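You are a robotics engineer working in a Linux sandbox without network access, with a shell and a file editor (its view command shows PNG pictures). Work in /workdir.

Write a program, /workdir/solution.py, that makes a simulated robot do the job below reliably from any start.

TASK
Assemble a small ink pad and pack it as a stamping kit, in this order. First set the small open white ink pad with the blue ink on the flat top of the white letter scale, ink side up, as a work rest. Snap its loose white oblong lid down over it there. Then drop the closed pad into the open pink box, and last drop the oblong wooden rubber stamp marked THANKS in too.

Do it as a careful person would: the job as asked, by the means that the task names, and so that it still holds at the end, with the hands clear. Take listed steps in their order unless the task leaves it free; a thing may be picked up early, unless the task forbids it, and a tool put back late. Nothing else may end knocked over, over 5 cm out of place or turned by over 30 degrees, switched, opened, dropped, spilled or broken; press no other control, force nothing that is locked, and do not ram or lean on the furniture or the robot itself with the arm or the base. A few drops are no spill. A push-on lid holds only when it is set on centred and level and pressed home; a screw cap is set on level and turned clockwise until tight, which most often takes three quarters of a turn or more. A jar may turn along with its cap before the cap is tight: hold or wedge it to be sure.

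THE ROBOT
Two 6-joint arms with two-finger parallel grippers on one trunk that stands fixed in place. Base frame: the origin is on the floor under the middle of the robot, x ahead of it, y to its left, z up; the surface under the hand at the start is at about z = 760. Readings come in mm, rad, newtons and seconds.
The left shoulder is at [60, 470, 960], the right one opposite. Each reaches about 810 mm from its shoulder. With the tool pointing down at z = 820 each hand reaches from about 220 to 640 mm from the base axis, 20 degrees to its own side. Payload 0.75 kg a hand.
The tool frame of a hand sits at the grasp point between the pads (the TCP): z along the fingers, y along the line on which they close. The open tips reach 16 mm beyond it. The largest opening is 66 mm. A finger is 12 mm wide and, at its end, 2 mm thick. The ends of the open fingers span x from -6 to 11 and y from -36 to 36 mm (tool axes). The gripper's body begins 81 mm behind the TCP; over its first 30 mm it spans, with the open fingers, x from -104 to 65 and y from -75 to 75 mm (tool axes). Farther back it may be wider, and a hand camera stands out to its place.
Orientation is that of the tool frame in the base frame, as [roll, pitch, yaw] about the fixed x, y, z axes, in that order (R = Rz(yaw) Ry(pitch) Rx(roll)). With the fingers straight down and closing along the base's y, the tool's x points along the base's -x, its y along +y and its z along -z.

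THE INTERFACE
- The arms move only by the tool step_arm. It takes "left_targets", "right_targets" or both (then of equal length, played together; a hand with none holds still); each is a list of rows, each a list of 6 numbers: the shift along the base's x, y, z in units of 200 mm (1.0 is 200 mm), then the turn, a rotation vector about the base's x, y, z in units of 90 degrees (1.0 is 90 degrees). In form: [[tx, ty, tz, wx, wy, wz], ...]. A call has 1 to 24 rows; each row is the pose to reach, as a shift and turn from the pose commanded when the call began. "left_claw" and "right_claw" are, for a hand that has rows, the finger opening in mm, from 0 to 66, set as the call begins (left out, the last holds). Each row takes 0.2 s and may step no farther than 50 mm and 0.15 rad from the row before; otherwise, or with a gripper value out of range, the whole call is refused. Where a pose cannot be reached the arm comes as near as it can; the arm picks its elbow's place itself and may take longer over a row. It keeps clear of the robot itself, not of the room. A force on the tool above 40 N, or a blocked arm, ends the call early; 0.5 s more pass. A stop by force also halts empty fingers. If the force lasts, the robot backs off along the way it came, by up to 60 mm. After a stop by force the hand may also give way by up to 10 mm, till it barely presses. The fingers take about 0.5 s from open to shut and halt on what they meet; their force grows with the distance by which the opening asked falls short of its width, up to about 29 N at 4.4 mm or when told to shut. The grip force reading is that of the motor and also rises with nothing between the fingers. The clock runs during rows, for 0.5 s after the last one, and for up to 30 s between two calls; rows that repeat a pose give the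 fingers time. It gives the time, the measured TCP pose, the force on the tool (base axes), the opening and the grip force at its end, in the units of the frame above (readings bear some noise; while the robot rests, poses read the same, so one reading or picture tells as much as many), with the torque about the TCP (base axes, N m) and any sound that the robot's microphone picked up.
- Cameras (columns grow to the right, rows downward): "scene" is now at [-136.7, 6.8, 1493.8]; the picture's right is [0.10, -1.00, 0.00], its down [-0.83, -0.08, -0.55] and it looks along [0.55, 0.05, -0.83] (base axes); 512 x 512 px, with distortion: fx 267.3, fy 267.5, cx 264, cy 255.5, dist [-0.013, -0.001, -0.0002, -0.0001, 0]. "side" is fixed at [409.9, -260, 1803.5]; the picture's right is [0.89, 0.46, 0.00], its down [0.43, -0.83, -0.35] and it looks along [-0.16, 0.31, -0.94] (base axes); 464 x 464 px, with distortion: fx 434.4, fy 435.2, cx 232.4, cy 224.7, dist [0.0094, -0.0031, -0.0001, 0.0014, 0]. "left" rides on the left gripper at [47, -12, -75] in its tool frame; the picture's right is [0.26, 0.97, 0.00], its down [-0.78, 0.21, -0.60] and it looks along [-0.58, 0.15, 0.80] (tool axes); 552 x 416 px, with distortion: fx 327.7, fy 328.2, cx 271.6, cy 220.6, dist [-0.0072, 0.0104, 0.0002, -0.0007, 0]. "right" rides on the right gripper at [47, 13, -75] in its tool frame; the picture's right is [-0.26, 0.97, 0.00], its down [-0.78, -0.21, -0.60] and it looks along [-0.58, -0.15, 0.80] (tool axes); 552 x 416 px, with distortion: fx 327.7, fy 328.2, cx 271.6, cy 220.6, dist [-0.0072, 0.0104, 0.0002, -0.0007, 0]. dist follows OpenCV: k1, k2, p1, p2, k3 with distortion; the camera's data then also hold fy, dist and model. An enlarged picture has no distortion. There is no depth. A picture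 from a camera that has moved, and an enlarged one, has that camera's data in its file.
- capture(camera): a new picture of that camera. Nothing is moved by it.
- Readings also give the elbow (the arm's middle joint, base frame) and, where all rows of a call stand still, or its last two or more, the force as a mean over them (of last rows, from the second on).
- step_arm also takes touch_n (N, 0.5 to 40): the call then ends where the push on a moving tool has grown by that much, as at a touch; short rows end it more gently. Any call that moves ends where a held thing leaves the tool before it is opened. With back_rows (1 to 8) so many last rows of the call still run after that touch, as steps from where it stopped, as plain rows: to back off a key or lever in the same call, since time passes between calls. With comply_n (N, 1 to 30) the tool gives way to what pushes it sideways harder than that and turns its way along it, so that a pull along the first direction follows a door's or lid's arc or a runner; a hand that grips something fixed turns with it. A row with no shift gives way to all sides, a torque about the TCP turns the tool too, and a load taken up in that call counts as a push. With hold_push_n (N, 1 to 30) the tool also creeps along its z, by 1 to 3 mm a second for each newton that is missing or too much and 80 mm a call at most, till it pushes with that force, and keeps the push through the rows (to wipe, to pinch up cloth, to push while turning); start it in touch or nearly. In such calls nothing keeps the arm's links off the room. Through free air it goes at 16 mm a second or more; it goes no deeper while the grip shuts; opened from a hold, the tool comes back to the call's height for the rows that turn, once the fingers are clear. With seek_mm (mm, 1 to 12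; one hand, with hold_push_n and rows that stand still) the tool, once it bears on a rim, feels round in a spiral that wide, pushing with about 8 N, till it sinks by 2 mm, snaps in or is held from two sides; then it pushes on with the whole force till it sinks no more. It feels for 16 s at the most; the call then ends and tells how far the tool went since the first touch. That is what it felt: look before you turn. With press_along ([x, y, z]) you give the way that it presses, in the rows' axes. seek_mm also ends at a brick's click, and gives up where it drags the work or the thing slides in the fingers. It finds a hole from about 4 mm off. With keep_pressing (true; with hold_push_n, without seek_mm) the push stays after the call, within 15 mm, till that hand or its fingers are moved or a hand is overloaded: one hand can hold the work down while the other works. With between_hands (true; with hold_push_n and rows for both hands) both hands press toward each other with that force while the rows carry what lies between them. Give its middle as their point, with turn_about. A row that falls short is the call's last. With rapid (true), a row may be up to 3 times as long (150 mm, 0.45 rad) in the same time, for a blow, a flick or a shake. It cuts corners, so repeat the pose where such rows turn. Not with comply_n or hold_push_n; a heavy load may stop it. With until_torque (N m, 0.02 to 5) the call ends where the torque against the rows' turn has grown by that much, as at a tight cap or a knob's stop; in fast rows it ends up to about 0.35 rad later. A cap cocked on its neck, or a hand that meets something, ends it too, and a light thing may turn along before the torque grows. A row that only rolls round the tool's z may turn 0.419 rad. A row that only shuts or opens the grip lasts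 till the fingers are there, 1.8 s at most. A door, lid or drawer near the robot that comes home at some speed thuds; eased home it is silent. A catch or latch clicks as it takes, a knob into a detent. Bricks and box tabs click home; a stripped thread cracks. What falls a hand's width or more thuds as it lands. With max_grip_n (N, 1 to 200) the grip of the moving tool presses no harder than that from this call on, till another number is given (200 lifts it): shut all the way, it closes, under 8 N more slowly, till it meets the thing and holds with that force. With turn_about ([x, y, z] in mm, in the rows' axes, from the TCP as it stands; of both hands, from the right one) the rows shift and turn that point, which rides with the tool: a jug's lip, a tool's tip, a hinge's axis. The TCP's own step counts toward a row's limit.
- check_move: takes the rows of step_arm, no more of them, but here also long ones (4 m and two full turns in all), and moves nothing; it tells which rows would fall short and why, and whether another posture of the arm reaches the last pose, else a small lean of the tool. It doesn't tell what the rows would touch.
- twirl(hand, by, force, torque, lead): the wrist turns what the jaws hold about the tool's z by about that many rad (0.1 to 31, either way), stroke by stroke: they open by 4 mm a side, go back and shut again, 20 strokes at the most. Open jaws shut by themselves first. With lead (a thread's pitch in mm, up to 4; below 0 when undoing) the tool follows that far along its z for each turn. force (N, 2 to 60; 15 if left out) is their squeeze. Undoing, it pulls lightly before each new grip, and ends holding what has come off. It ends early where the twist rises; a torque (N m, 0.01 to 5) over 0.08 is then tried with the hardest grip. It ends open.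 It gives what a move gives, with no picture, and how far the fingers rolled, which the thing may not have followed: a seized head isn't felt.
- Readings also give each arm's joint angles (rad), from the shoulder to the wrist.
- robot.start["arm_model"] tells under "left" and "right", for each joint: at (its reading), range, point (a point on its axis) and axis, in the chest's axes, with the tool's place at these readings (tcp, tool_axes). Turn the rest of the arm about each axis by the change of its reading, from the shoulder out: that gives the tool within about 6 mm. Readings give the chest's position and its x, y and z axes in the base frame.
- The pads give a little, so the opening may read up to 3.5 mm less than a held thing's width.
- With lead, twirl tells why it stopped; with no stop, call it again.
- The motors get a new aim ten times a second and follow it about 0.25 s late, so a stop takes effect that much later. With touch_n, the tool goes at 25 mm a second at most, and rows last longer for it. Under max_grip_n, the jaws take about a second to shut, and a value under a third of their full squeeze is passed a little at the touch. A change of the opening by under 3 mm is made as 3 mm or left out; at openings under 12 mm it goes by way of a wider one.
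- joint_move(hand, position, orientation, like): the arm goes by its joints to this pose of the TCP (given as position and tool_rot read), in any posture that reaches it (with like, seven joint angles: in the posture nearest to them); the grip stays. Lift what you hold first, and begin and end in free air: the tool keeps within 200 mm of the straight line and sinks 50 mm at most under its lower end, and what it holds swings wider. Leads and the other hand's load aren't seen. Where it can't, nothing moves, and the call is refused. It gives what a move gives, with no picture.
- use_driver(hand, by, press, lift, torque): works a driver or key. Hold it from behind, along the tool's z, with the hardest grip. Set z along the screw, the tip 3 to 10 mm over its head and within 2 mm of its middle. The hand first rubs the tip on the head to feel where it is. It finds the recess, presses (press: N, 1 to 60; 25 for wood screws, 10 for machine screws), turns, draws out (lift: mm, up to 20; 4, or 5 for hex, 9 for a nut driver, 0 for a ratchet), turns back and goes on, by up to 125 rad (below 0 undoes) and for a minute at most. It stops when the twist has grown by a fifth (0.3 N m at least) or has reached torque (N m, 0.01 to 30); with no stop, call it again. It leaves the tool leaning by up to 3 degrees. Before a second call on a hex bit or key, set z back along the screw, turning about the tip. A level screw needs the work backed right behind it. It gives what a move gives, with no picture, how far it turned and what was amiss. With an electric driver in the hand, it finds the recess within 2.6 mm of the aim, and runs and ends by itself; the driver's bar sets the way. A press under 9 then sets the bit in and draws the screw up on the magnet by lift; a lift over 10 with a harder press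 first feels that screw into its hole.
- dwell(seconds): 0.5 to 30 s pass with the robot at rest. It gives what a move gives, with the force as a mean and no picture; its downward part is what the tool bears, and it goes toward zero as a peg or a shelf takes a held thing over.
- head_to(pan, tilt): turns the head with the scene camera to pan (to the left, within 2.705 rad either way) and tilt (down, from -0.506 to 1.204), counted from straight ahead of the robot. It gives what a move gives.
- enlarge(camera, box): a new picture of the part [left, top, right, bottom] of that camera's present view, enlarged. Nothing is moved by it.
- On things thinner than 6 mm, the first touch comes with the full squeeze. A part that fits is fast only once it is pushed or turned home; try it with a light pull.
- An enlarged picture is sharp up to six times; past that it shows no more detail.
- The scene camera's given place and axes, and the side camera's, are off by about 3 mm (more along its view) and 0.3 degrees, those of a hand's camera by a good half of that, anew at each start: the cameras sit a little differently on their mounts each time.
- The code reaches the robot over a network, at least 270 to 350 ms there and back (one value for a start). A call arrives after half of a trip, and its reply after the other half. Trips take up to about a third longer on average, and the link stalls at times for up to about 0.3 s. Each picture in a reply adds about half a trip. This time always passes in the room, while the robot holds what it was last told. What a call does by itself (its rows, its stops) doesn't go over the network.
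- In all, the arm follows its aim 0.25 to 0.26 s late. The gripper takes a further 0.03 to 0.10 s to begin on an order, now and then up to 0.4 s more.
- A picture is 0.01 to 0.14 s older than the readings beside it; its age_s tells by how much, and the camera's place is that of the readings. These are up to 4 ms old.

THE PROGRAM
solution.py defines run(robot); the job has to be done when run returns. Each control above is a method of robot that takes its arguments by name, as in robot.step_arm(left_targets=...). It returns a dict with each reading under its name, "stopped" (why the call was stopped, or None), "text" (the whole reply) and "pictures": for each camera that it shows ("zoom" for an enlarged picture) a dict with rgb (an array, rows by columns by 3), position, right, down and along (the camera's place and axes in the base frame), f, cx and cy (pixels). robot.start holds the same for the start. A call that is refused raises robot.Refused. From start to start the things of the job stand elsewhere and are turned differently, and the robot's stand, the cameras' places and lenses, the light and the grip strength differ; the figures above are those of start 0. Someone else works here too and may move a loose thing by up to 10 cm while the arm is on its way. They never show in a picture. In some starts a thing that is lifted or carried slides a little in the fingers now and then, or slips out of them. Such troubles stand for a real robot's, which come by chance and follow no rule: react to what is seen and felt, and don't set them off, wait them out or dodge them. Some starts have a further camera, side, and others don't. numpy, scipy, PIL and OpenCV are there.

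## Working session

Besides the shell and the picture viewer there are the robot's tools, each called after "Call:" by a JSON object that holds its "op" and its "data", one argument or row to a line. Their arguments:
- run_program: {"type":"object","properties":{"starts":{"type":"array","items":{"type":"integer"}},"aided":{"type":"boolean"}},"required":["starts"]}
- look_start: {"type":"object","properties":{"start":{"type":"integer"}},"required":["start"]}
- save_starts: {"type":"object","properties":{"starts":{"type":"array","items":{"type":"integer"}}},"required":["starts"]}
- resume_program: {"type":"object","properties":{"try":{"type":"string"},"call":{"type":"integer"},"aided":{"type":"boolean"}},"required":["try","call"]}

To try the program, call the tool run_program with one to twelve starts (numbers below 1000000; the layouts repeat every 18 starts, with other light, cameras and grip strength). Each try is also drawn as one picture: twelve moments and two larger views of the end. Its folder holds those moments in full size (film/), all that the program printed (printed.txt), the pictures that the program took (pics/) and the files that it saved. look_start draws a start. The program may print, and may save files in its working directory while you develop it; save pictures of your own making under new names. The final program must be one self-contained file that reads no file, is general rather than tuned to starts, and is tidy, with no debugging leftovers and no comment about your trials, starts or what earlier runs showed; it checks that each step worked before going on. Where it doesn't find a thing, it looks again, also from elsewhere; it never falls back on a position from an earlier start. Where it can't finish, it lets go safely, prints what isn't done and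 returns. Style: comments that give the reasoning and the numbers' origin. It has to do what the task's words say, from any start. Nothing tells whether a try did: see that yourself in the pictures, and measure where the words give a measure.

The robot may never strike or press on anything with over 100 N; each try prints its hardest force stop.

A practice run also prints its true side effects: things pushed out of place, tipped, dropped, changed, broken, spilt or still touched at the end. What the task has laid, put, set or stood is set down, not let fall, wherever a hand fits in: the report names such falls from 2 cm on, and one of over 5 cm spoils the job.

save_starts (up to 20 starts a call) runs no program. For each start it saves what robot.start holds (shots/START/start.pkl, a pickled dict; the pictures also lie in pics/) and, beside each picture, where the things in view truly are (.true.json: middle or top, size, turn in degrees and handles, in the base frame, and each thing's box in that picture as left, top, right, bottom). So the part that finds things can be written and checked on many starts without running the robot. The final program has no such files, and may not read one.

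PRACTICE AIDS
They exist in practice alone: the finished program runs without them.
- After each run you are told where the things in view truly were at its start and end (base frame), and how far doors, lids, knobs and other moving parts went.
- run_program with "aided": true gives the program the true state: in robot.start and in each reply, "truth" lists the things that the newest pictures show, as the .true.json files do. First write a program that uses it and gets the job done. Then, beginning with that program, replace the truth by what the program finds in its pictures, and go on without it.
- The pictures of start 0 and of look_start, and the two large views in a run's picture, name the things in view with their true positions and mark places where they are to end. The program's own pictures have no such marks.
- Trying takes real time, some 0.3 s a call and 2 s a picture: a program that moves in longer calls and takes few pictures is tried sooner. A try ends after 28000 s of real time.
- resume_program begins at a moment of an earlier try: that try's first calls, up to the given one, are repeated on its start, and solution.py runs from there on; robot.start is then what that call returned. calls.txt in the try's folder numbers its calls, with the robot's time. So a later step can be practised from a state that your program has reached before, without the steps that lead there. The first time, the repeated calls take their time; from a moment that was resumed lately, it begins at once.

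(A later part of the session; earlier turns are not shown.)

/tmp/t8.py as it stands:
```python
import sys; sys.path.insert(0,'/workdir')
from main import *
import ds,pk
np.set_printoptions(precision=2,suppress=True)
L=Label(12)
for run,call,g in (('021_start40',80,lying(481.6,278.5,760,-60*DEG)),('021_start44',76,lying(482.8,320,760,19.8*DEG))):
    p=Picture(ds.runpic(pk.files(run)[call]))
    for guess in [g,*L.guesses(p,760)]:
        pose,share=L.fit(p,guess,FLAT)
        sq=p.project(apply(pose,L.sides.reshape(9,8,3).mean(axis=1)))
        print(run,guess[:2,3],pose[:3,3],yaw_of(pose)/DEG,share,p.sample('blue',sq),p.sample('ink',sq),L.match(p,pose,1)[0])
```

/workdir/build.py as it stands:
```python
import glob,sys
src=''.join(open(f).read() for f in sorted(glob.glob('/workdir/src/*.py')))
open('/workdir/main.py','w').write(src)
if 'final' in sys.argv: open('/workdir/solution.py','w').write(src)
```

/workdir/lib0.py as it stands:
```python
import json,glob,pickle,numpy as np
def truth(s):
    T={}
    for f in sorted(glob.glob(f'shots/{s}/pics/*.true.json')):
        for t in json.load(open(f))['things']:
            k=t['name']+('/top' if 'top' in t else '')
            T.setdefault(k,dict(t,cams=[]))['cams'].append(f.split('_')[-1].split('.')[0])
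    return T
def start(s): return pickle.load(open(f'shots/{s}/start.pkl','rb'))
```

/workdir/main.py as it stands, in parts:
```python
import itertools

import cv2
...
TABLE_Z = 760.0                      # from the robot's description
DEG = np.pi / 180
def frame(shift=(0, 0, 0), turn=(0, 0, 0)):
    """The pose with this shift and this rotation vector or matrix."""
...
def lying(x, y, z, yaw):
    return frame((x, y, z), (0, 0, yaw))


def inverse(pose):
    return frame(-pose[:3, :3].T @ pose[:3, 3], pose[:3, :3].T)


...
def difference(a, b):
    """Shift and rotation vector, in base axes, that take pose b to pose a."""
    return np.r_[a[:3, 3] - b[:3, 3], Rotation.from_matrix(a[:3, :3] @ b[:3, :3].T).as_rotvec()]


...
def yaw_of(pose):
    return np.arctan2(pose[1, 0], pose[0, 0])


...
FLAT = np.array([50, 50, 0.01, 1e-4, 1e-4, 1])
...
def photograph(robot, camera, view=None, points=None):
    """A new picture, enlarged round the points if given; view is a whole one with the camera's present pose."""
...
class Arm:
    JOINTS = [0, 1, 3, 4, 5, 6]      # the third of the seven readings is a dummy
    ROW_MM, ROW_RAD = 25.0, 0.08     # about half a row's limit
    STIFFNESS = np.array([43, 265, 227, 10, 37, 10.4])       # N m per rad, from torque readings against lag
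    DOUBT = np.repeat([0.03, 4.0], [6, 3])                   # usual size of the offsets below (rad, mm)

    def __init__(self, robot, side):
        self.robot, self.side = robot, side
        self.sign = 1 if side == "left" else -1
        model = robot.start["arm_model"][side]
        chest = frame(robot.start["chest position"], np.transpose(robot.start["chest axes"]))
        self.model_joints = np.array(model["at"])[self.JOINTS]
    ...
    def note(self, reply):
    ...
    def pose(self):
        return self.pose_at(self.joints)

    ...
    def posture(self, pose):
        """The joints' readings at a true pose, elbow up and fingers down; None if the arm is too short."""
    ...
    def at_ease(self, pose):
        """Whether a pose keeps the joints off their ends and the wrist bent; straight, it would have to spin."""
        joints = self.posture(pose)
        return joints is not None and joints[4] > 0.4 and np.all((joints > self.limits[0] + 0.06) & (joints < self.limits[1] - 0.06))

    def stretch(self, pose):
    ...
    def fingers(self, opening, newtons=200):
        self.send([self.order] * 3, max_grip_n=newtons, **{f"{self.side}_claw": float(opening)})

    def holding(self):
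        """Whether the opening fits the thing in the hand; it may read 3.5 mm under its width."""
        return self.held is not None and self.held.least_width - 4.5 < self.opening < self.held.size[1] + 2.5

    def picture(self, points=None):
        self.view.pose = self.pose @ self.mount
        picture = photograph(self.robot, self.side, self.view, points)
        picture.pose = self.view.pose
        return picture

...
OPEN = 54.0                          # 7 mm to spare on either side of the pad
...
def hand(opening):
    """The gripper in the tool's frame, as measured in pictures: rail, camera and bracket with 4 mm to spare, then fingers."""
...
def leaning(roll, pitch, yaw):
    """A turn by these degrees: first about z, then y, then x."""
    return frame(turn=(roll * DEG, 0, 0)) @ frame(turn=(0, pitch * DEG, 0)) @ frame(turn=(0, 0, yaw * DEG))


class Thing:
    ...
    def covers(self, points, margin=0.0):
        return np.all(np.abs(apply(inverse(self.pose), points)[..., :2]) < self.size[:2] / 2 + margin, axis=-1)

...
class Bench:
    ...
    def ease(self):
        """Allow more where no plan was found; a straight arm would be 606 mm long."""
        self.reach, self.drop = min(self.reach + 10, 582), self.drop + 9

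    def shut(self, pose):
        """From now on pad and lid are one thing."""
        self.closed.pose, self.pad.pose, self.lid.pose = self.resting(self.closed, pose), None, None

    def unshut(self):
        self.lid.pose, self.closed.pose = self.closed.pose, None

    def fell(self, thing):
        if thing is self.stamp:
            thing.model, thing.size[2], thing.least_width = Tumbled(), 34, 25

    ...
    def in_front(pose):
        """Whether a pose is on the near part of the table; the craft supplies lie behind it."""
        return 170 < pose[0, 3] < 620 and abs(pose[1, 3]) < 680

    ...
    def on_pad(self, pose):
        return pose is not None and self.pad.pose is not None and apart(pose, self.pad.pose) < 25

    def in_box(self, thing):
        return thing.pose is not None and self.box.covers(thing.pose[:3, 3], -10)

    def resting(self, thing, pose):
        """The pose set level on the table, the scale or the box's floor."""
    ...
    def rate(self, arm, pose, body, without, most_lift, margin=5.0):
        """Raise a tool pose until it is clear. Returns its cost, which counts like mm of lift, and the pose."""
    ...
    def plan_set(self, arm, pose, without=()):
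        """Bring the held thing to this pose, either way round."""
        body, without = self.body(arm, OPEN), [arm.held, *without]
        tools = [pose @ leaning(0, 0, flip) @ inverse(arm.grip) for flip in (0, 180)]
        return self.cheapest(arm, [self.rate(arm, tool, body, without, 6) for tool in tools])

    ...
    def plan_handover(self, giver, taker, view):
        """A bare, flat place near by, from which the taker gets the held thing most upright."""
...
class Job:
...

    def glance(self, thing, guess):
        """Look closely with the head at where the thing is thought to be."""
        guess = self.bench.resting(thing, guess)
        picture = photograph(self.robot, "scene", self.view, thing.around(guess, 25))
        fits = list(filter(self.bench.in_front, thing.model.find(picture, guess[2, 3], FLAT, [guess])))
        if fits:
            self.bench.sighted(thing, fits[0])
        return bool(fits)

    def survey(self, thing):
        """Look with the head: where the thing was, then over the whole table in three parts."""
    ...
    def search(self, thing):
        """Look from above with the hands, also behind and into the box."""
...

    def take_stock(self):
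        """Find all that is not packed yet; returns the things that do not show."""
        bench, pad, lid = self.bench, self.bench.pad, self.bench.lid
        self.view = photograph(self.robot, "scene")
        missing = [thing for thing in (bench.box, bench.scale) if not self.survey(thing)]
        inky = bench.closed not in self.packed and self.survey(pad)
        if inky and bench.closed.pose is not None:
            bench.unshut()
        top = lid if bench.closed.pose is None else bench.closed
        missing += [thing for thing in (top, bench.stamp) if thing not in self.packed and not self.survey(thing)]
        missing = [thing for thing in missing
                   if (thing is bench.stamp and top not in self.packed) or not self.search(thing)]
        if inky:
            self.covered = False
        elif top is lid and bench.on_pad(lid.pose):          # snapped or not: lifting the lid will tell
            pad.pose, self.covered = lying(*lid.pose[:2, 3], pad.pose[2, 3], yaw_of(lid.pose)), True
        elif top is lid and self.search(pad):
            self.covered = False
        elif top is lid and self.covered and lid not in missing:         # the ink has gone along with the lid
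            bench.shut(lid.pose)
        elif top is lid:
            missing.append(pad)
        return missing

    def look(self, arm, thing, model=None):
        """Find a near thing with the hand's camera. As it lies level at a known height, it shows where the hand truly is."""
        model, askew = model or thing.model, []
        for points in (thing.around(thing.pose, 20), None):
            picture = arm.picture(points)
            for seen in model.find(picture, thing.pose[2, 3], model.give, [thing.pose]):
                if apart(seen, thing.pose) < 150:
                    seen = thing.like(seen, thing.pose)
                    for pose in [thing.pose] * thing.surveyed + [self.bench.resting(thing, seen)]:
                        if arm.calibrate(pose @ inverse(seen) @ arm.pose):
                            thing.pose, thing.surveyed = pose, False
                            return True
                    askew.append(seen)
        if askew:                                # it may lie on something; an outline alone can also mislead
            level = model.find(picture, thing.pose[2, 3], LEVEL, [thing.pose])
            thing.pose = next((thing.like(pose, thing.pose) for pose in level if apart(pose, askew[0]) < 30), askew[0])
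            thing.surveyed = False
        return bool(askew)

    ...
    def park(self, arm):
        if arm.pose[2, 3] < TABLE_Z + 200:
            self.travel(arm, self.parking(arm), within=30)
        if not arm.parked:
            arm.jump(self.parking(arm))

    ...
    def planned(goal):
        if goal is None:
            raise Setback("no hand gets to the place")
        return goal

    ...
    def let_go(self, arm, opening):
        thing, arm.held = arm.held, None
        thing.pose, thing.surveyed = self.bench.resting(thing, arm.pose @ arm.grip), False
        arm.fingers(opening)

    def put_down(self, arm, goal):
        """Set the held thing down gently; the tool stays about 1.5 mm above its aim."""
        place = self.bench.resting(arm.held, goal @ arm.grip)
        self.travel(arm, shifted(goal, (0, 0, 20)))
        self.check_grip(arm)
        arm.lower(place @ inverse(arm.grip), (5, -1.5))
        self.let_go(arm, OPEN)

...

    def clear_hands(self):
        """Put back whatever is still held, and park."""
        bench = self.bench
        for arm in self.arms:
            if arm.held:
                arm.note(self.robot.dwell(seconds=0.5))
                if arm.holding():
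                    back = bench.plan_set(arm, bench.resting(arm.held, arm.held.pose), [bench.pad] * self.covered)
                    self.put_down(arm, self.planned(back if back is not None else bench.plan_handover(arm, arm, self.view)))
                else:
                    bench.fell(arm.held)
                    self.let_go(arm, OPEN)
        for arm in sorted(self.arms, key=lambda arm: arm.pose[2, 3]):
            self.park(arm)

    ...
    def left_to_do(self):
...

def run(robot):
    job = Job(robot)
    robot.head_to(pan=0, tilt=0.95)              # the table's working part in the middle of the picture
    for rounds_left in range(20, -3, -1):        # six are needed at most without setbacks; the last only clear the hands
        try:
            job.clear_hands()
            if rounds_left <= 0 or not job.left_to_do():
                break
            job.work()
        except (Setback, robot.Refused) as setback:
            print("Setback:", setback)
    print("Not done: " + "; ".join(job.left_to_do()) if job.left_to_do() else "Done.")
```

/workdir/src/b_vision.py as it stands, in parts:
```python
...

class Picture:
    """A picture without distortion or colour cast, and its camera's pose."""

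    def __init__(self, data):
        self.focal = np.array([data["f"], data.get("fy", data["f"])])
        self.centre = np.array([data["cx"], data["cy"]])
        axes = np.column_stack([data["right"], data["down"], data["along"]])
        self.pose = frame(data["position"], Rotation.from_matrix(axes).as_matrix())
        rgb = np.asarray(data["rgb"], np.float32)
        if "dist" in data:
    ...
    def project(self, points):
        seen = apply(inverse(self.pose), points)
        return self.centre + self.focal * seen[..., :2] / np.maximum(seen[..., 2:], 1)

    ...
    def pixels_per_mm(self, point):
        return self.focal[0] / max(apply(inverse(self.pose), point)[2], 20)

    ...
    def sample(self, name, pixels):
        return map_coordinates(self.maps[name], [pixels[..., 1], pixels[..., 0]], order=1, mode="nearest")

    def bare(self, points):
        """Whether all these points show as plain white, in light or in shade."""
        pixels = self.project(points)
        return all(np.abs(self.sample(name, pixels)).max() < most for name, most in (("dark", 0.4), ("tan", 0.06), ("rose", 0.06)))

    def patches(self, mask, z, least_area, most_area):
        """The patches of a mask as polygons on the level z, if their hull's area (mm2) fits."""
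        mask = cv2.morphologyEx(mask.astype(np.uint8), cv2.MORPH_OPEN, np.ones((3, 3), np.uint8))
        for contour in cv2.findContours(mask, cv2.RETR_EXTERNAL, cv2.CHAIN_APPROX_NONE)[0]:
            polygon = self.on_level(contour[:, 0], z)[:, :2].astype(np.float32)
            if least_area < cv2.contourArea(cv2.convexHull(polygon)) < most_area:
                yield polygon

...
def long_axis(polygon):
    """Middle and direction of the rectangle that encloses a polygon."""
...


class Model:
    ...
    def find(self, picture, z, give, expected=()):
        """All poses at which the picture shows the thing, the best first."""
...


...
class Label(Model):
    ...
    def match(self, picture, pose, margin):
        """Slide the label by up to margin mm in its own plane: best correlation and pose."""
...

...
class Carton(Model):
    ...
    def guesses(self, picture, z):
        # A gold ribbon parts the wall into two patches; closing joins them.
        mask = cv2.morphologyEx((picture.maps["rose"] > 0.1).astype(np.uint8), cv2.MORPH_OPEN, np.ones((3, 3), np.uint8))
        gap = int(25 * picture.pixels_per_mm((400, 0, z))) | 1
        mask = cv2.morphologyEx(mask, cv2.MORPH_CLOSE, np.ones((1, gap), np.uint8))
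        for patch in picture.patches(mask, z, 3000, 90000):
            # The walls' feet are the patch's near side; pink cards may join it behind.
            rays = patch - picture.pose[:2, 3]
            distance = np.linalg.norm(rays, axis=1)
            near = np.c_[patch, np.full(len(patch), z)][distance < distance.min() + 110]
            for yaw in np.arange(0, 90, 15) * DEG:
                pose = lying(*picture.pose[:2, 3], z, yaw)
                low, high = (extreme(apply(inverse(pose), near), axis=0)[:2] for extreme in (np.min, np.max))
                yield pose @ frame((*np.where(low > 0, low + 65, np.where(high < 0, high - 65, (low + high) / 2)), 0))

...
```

View /workdir/runs/022_start52/film.png

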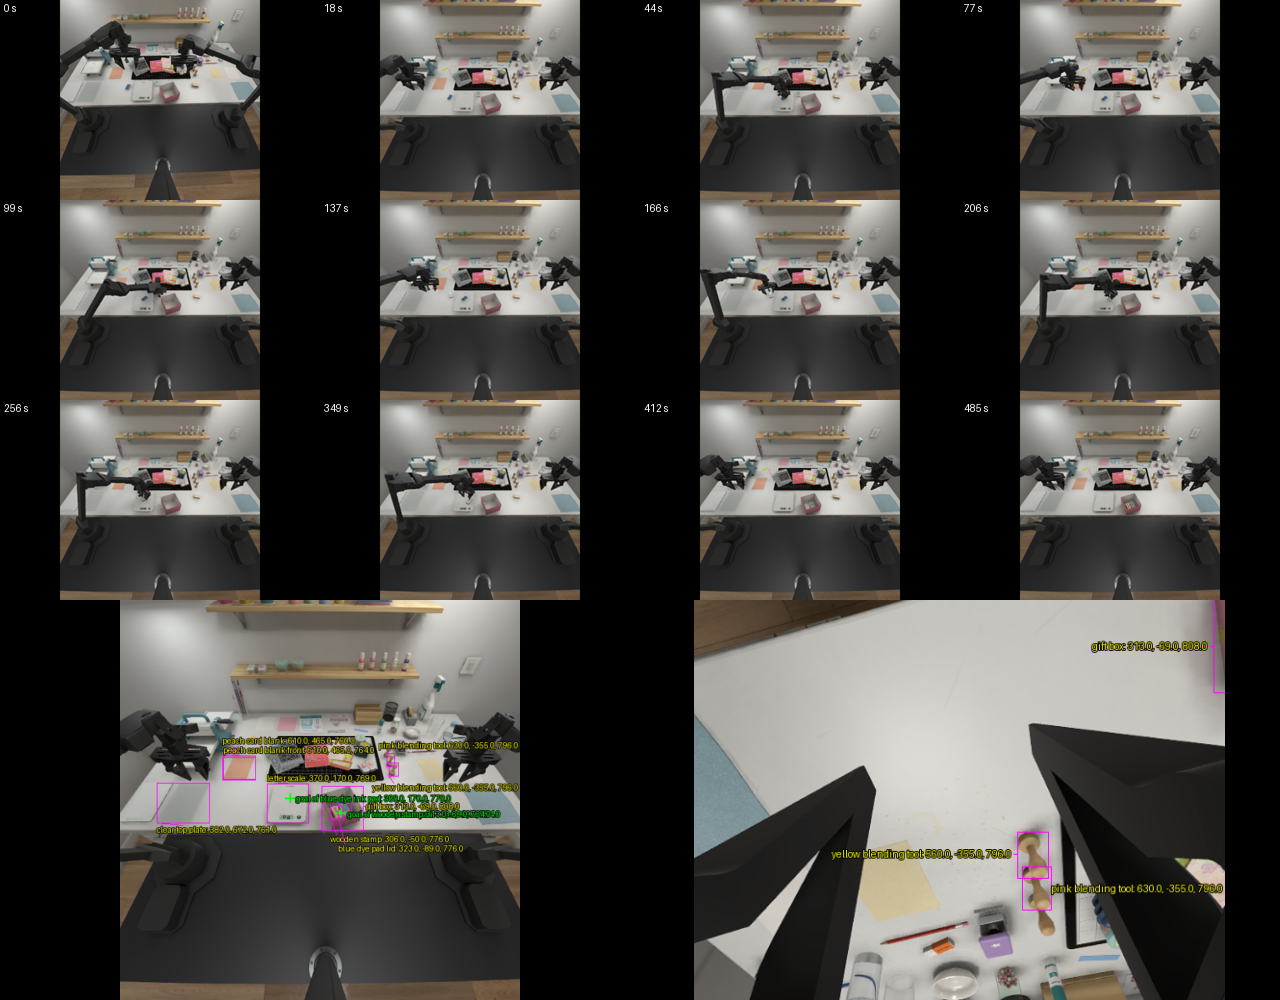

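```bash
cd /workdir && export OMP_NUM_THREADS=1 && cp -r src src_v2 && python3 - <<'E'
def sub(f,a,b):
    s=open(f).read(); assert s.count(a)==1,(f,a,s.count(a)); open(f,'w').write(s.replace(a,b))
sub('src/a_geometry.py',"import itertools\n",'''"""Assemble a small ink pad on the letter scale, then pack it and the stamp in the pink box.

The head camera tells where the things lie. The arms' readings are off by more than the
lid's fit allows, so before each grip and before the snap the hand's own camera measures
the thing against the fingers. What a hand cannot place well from its grip, it sets down
on a bare spot, where it or the other hand takes it anew.

Lengths are in mm and angles in rad unless stated. The things' sizes were measured in
pictures, and each colour threshold lies between the thing's value and the table's.
"""

import itertools
''')
sub('src/d_bench.py',"""        return thing.pose is not None and self.box.covers(thing.pose[:3, 3], -10)""",
"""        return thing.pose is not None and self.box.pose is not None and self.box.covers(thing.pose[:3, 3], -10)""")
j='src/e_job.py'
sub(j,'''    def clear_hands(self):
        """Put back whatever is still held, and park."""
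        bench = self.bench
        for arm in self.arms:
            if arm.held:
                arm.note(self.robot.dwell(seconds=0.5))
                if arm.holding():
                    back = bench.plan_set(arm, bench.resting(arm.held, arm.held.pose), [bench.pad] * self.covered)
                    self.put_down(arm, self.planned(back if back is not None else bench.plan_handover(arm, arm, self.view)))
                else:
                    bench.fell(arm.held)
                    self.let_go(arm, OPEN)
''','''    def put_back(self, arm):
        """Set the held thing down where it came from, else on a bare spot, else right below the hand."""
        bench = self.bench
        goal = bench.plan_set(arm, bench.resting(arm.held, arm.held.pose), [bench.pad] * self.covered)
        if goal is None:
            goal = bench.plan_handover(arm, arm, self.view)
        if goal is None:
            bench.ease()
            goal = bench.plan_set(arm, bench.resting(arm.held, arm.pose @ arm.grip))
        self.put_down(arm, self.planned(goal))

    def clear_hands(self):
        """Put back whatever is still held, and park."""
        for arm in self.arms:
            if arm.held:
                arm.note(self.robot.dwell(seconds=0.5))
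                if arm.holding():
                    self.put_back(arm)
                else:
                    self.bench.fell(arm.held)
                    self.let_go(arm, OPEN)
''')
s=open(j).read()
s=s[:s.index("\n\ndef run(robot):")]+'''
    def attempt(self, action):
        """Returns whether the action went through without a setback."""
        try:
            action()
        except (Setback, self.robot.Refused) as setback:
            print("Setback:", setback)
            return False
        return True


def run(robot):
    job = Job(robot)
    robot.head_to(pan=0, tilt=0.95)              # the table's working part in the middle of the picture
    for _ in range(20):                          # six rounds do if nothing goes wrong
        if job.left_to_do() and job.attempt(job.clear_hands):
            job.attempt(job.work)
    for _ in range(3):
        if job.attempt(job.clear_hands):
            break
    print("Not done: " + "; ".join(job.left_to_do()) if job.left_to_do() else "Done.")
'''
open(j,'w').write(s)
E
python3 build.py; awk 'length>120{print FILENAME":"FNR": "length}' src/*.py | tr '\n' ' '; python3 -m pyflakes main.py 2>&1 | head
```

```text
src/b_vision.py:68: 131 src/b_vision.py:211: 121 src/b_vision.py:242: 122 src/b_vision.py:304: 121 src/c_arm.py:40: 121 src/c_arm.py:79: 123 src/c_arm.py:124: 133 src/c_arm.py:138: 124 src/c_arm.py:213: 124 src/d_bench.py:22: 126 src/d_bench.py:206: 125 src/d_bench.py:219: 122 src/e_job.py:35: 129 src/e_job.py:50: 121 src/e_job.py:80: 125 
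python3.13: No module named pyflakes
```

```bash
cd /workdir && awk 'length>120{print FILENAME":"FNR":"$0}' src/*.py
```

```text
src/b_vision.py:68:        return all(np.abs(self.sample(name, pixels)).max() < most for name, most in (("dark", 0.4), ("tan", 0.06), ("rose", 0.06)))
src/b_vision.py:211:        ink = sum(dark * (np.abs(x - px) < long / 2) * (np.abs(y - py) < wide / 2) for px, py, long, wide, dark in marks)
src/b_vision.py:242:        mask = cv2.morphologyEx((picture.maps["blue"] > 0.1).astype(np.uint8), cv2.MORPH_CLOSE, np.ones((9, 9), np.uint8))
src/b_vision.py:304:        mask = cv2.morphologyEx((picture.maps["rose"] > 0.1).astype(np.uint8), cv2.MORPH_OPEN, np.ones((3, 3), np.uint8))
src/c_arm.py:40:        self.model_tool = chest @ frame(model["tcp"], Rotation.from_matrix(np.transpose(model["tool_axes"])).as_matrix())
src/c_arm.py:79:        most = (14, 14, 8, 4 * DEG, 4 * DEG, 5 * DEG) if self.offsets.any() else (25, 25, 15, 10 * DEG, 10 * DEG, 12 * DEG)
src/c_arm.py:124:        return joints is not None and joints[4] > 0.4 and np.all((joints > self.limits[0] + 0.06) & (joints < self.limits[1] - 0.06))
src/c_arm.py:138:            count = int(max(np.linalg.norm(there - here) / self.ROW_MM, np.abs(end - start).sum() / 1.3 / self.ROW_RAD)) + 1
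src/c_arm.py:213:        self.note(self.robot.joint_move(hand=self.side, position=pose[:3, 3].tolist(), like=np.insert(order, 2, 0).tolist(),
src/d_bench.py:22:    """The gripper in the tool's frame, as measured in pictures: rail, camera and bracket with 4 mm to spare, then fingers."""
src/d_bench.py:206:                cost, tool = self.rate(arm, place @ leaning(roll, pitch, flip) @ inverse(arm.grip), body, [thing], self.drop)
src/d_bench.py:219:                    cost, tool = self.rate(giver, place @ leaning(0, 0, flip) @ inverse(giver.grip), body, [thing], 4, 12)
src/e_job.py:35:            if any(self.glance(thing, guess) for guess in filter(self.bench.in_front, thing.model.find(picture, TABLE_Z, FLAT))):
src/e_job.py:50:                    for pose in filter(bench.in_front, thing.model.find(arm.picture(points), TABLE_Z, thing.model.give)):
src/e_job.py:80:        """Find a near thing with the hand's camera. As it lies level at a known height, it shows where the hand truly is."""
```

```bash
cd /workdir && export OMP_NUM_THREADS=1 && python3 - <<'E'
def sub(f,a,b):
    s=open(f).read(); assert s.count(a)==1,(f,a,s.count(a)); open(f,'w').write(s.replace(a,b))
v,c,d,j=('src/'+n+'.py' for n in('b_vision','c_arm','d_bench','e_job'))
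sub(v,'''        pixels = self.project(points)
        return all(np.abs(self.sample(name, pixels)).max() < most for name, most in (("dark", 0.4), ("tan", 0.06), ("rose", 0.06)))
''','''        pixels, limits = self.project(points), {"dark": 0.4, "tan": 0.06, "rose": 0.06}
        return all(np.abs(self.sample(name, pixels)).max() < most for name, most in limits.items())
''')
sub(v,'''class Picture:
''','''def opened(mask):
    """The mask without its specks."""
    return cv2.morphologyEx(mask.astype(np.uint8), cv2.MORPH_OPEN, np.ones((3, 3), np.uint8))


def joined(mask, rows, columns):
    """The mask with its gaps filled, up to this size."""
    return cv2.morphologyEx(mask.astype(np.uint8), cv2.MORPH_CLOSE, np.ones((rows, columns), np.uint8))


class Picture:
''')
sub(v,'''        mask = cv2.morphologyEx(mask.astype(np.uint8), cv2.MORPH_OPEN, np.ones((3, 3), np.uint8))
        for contour in cv2.findContours(mask, ''','''        for contour in cv2.findContours(opened(mask), ''')
sub(v,'''        ink = sum(dark * (np.abs(x - px) < long / 2) * (np.abs(y - py) < wide / 2) for px, py, long, wide, dark in marks)
''','''        ink = sum(dark * (abs(x - px) < long / 2) * (abs(y - py) < wide / 2) for px, py, long, wide, dark in marks)
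''')
sub(v,'''        mask = cv2.morphologyEx((picture.maps["blue"] > 0.1).astype(np.uint8), cv2.MORPH_CLOSE, np.ones((9, 9), np.uint8))
        for patch in picture.patches(mask, z + self.height, 100, 1100):
            (x, y), _ = long_axis(patch)
            score, pose = max((self.match(picture, lying(x, y, z, yaw) @ frame((-self.middle, 0, 0)), 7)
                               for yaw in np.arange(0, 360, 7.5) * DEG), key=lambda match: match[0])
            if score > 0.4:
                yield pose
''','''        for least in (0.1, 0.06):                # a sheen makes the squares pale
            for patch in picture.patches(joined(picture.maps["blue"] > least, 9, 9), z + self.height, 100, 1100):
                (x, y), _ = long_axis(patch)
                score, pose = max((self.match(picture, lying(x, y, z, yaw) @ frame((-self.middle, 0, 0)), 7)
                                   for yaw in np.arange(0, 360, 7.5) * DEG), key=lambda match: match[0])
                if score > 0.45:
                    yield pose
''')
sub(v,'''        # A gold ribbon parts the wall into two patches; closing joins them.
        mask = cv2.morphologyEx((picture.maps["rose"] > 0.1).astype(np.uint8), cv2.MORPH_OPEN, np.ones((3, 3), np.uint8))
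        gap = int(25 * picture.pixels_per_mm((400, 0, z))) | 1
        mask = cv2.morphologyEx(mask, cv2.MORPH_CLOSE, np.ones((1, gap), np.uint8))
        for patch in picture.patches(mask, z, 3000, 90000):
''','''        ribbon = int(25 * picture.pixels_per_mm((400, 0, z))) | 1        # it parts each wall into two patches
        for patch in picture.patches(joined(opened(picture.maps["rose"] > 0.1), 1, ribbon), z, 3000, 90000):
''')
sub(c,'''        self.model_tool = chest @ frame(model["tcp"], Rotation.from_matrix(np.transpose(model["tool_axes"])).as_matrix())
''','''        tool_axes = Rotation.from_matrix(np.transpose(model["tool_axes"])).as_matrix()
        self.model_tool = chest @ frame(model["tcp"], tool_axes)
''')
sub(c,'''        most = (14, 14, 8, 4 * DEG, 4 * DEG, 5 * DEG) if self.offsets.any() else (25, 25, 15, 10 * DEG, 10 * DEG, 12 * DEG)
        if np.any(np.abs(difference(pose, self.pose)) > most):
''','''        most = (14, 14, 8, 4, 4, 5) if self.offsets.any() else (25, 25, 15, 10, 10, 12)      # mm and degrees
        if np.any(np.abs(difference(pose, self.pose)) > most * np.repeat([1, DEG], 3)):
''')
sub(c,'''        joints = self.posture(pose)
        return joints is not None and joints[4] > 0.4 and np.all((joints > self.limits[0] + 0.06) & (joints < self.limits[1] - 0.06))
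''','''        joints, (low, high) = self.posture(pose), self.limits
        return joints is not None and joints[4] > 0.4 and np.all((joints > low + 0.06) & (joints < high - 0.06))
''')
sub(c,'''    ROW_MM, ROW_RAD = 25.0, 0.08     # about half a row's limit
''','''    ROW_MM, ROW_RAD = 25.0, 0.104    # of the tool, and of all joints together: about half a row's limit
''')
sub(c,"np.abs(end - start).sum() / 1.3 / self.ROW_RAD","np.abs(end - start).sum() / self.ROW_RAD")
sub(c,'''        self.note(self.robot.joint_move(hand=self.side, position=pose[:3, 3].tolist(), like=np.insert(order, 2, 0).tolist(),
                                        orientation=Rotation.from_matrix(pose[:3, :3]).as_euler("xyz").tolist()))
''','''        self.note(self.robot.joint_move(hand=self.side, position=pose[:3, 3].tolist(),
                                        orientation=Rotation.from_matrix(pose[:3, :3]).as_euler("xyz").tolist(),
                                        like=np.insert(order, 2, 0).tolist()))
''')
sub(d,'''    """The gripper in the tool's frame, as measured in pictures: rail, camera and bracket with 4 mm to spare, then fingers."""
''','''    """The gripper in the tool's frame, measured in pictures: rail, camera and bracket (4 mm to spare), then fingers."""
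''')
sub(d,'''                cost, tool = self.rate(arm, place @ leaning(roll, pitch, flip) @ inverse(arm.grip), body, [thing], self.drop)
''','''                tool = place @ leaning(roll, pitch, flip) @ inverse(arm.grip)
                cost, tool = self.rate(arm, tool, body, [thing], self.drop)
''')
sub(d,'''                    cost, tool = self.rate(giver, place @ leaning(0, 0, flip) @ inverse(giver.grip), body, [thing], 4, 12)
''','''                    tool = place @ leaning(0, 0, flip) @ inverse(giver.grip)
                    cost, tool = self.rate(giver, tool, body, [thing], 4, 12)
''')
sub(j,'''    def glance(self, thing, guess):''','''    def find(self, thing, picture, z, give, expected=()):
        return [pose for pose in thing.model.find(picture, z, give, expected) if self.bench.in_front(pose)]

    def glance(self, thing, guess):''')
sub(j,"list(filter(self.bench.in_front, thing.model.find(picture, guess[2, 3], FLAT, [guess])))","self.find(thing, picture, guess[2, 3], FLAT, [guess])")
sub(j,"filter(self.bench.in_front, thing.model.find(picture, TABLE_Z, FLAT))","self.find(thing, picture, TABLE_Z, FLAT)")
sub(j,"filter(bench.in_front, thing.model.find(arm.picture(points), TABLE_Z, thing.model.give))","self.find(thing, arm.picture(points), TABLE_Z, thing.model.give)")
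sub(j,'''        """Find a near thing with the hand's camera. As it lies level at a known height, it shows where the hand truly is."""
''','''        """Find a near thing with the hand's camera; lying level at a known height, it shows where the hand truly is."""
''')
s=open(j).read()
a=s.index("    def take_stock(self):"); b=s.index("    def look(self")
s=s[:a]+'''    def locate(self, thing):
        return self.survey(thing) or self.search(thing)

    def take_stock(self):
        """Find all that is not packed yet; returns the things that do not show."""
        bench, pad, lid = self.bench, self.bench.pad, self.bench.lid
        self.view = photograph(self.robot, "scene")
        missing = [thing for thing in (bench.box, bench.scale) if not self.survey(thing)]
        inky = bench.closed not in self.packed and self.survey(pad)
        if inky and bench.closed.pose is not None:
            bench.unshut()
        top = lid if bench.closed.pose is None else bench.closed
        missing += [thing for thing in (top, bench.stamp) if thing not in self.packed and not self.survey(thing)]
        # The hands search only once the head has placed all that it can, and for the stamp only when it is due.
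        missing = [thing for thing in missing
                   if (thing is bench.stamp and top not in self.packed) or not self.search(thing)]
        if inky:
            self.covered = False
        elif top is lid and bench.on_pad(lid.pose):          # snapped or not: lifting the lid will tell
            pad.pose, self.covered = lying(*lid.pose[:2, 3], pad.pose[2, 3], yaw_of(lid.pose)), True
        elif top is lid and self.search(pad):
            self.covered = False
        elif top is lid and self.covered and lid not in missing:         # the ink has gone along with the lid
            bench.shut(lid.pose)
        elif top is lid:
            missing.append(pad)
        return missing

'''.replace('''    def locate(self, thing):
        return self.survey(thing) or self.search(thing)

''','')+s[b:]
open(j,'w').write(s)
E
python3 build.py; awk 'length>120{print FILENAME":"FNR":"$0}' src/*.py; python3 /tmp/t8.py | cut -c1-110; python3 t7.py 4 15
```

```text
021_start40 [481.6 278.5] [487.54 276.19 760.  ] 119.98080735723478 0.6527777777777778 [0.12 0.11 0.09 0.14 0.
021_start40 [488.03 276.  ] [488.01 275.83 760.  ] -59.70694833672865 0.8611111111111112 [0.12 0.14 0.14 0.09 
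021_start40 [750.21 537.12] [748.45 536.27 760.  ] 179.17970899339238 0.14583333333333334 [0.19 0.15 0.18 0.2 
021_start40 [487.95 275.96] [488.01 275.83 760.  ] -59.707094881298836 0.8611111111111112 [0.12 0.14 0.14 0.09
021_start40 [750.1  537.51] [748.47 536.28 760.  ] 178.9816578112418 0.14583333333333334 [0.19 0.15 0.18 0.2  
021_start44 [482.8 320. ] [483.35 321.41 760.  ] 20.377527871732493 0.8333333333333334 [0.11 0.12 0.14 0.08 0.
021_start44 [483.78 321.38] [483.36 321.42 760.  ] 20.372265414606662 0.8333333333333334 [0.11 0.12 0.14 0.08 
021_start44 [724.75 320.33] [724.83 319.74 760.  ] -148.4777683523253 0.3472222222222222 [0.12 0.15 0.15 0.12 
021_start44 [483.68 321.21] [483.36 321.42 760.  ] 20.37226970581317 0.8333333333333334 [0.11 0.12 0.14 0.08 0
021_start44 [724.87 320.02] [724.83 319.74 760.  ] -148.47772060979946 0.3472222222222222 [0.12 0.15 0.15 0.12
4 lid l[0 0 3] p-32 r0 s560 | relay [360 260] ] p0 r0 s370 | relay [280 -20] s539 ] p0 r0 s503 | pad r[ 0 20 31] p-0 r-15 s469 | stamp r[ -0 -19 31] p0 r15 s423 13s
15 lid l[0 0 3] p-32 r0 s547 | relay [340 340] ] p0 r0 s312 | relay [320 20] s523 ] p0 r0 s558 | pad r[20 0 31] p-15 r0 s488 | stamp r[-19 -0 31] p15 r-0 s445 9s
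```

```bash
cd /workdir && cat solution.py
```

```text
import sys; sys.path.insert(0,'/workdir')
from wrap import run
```

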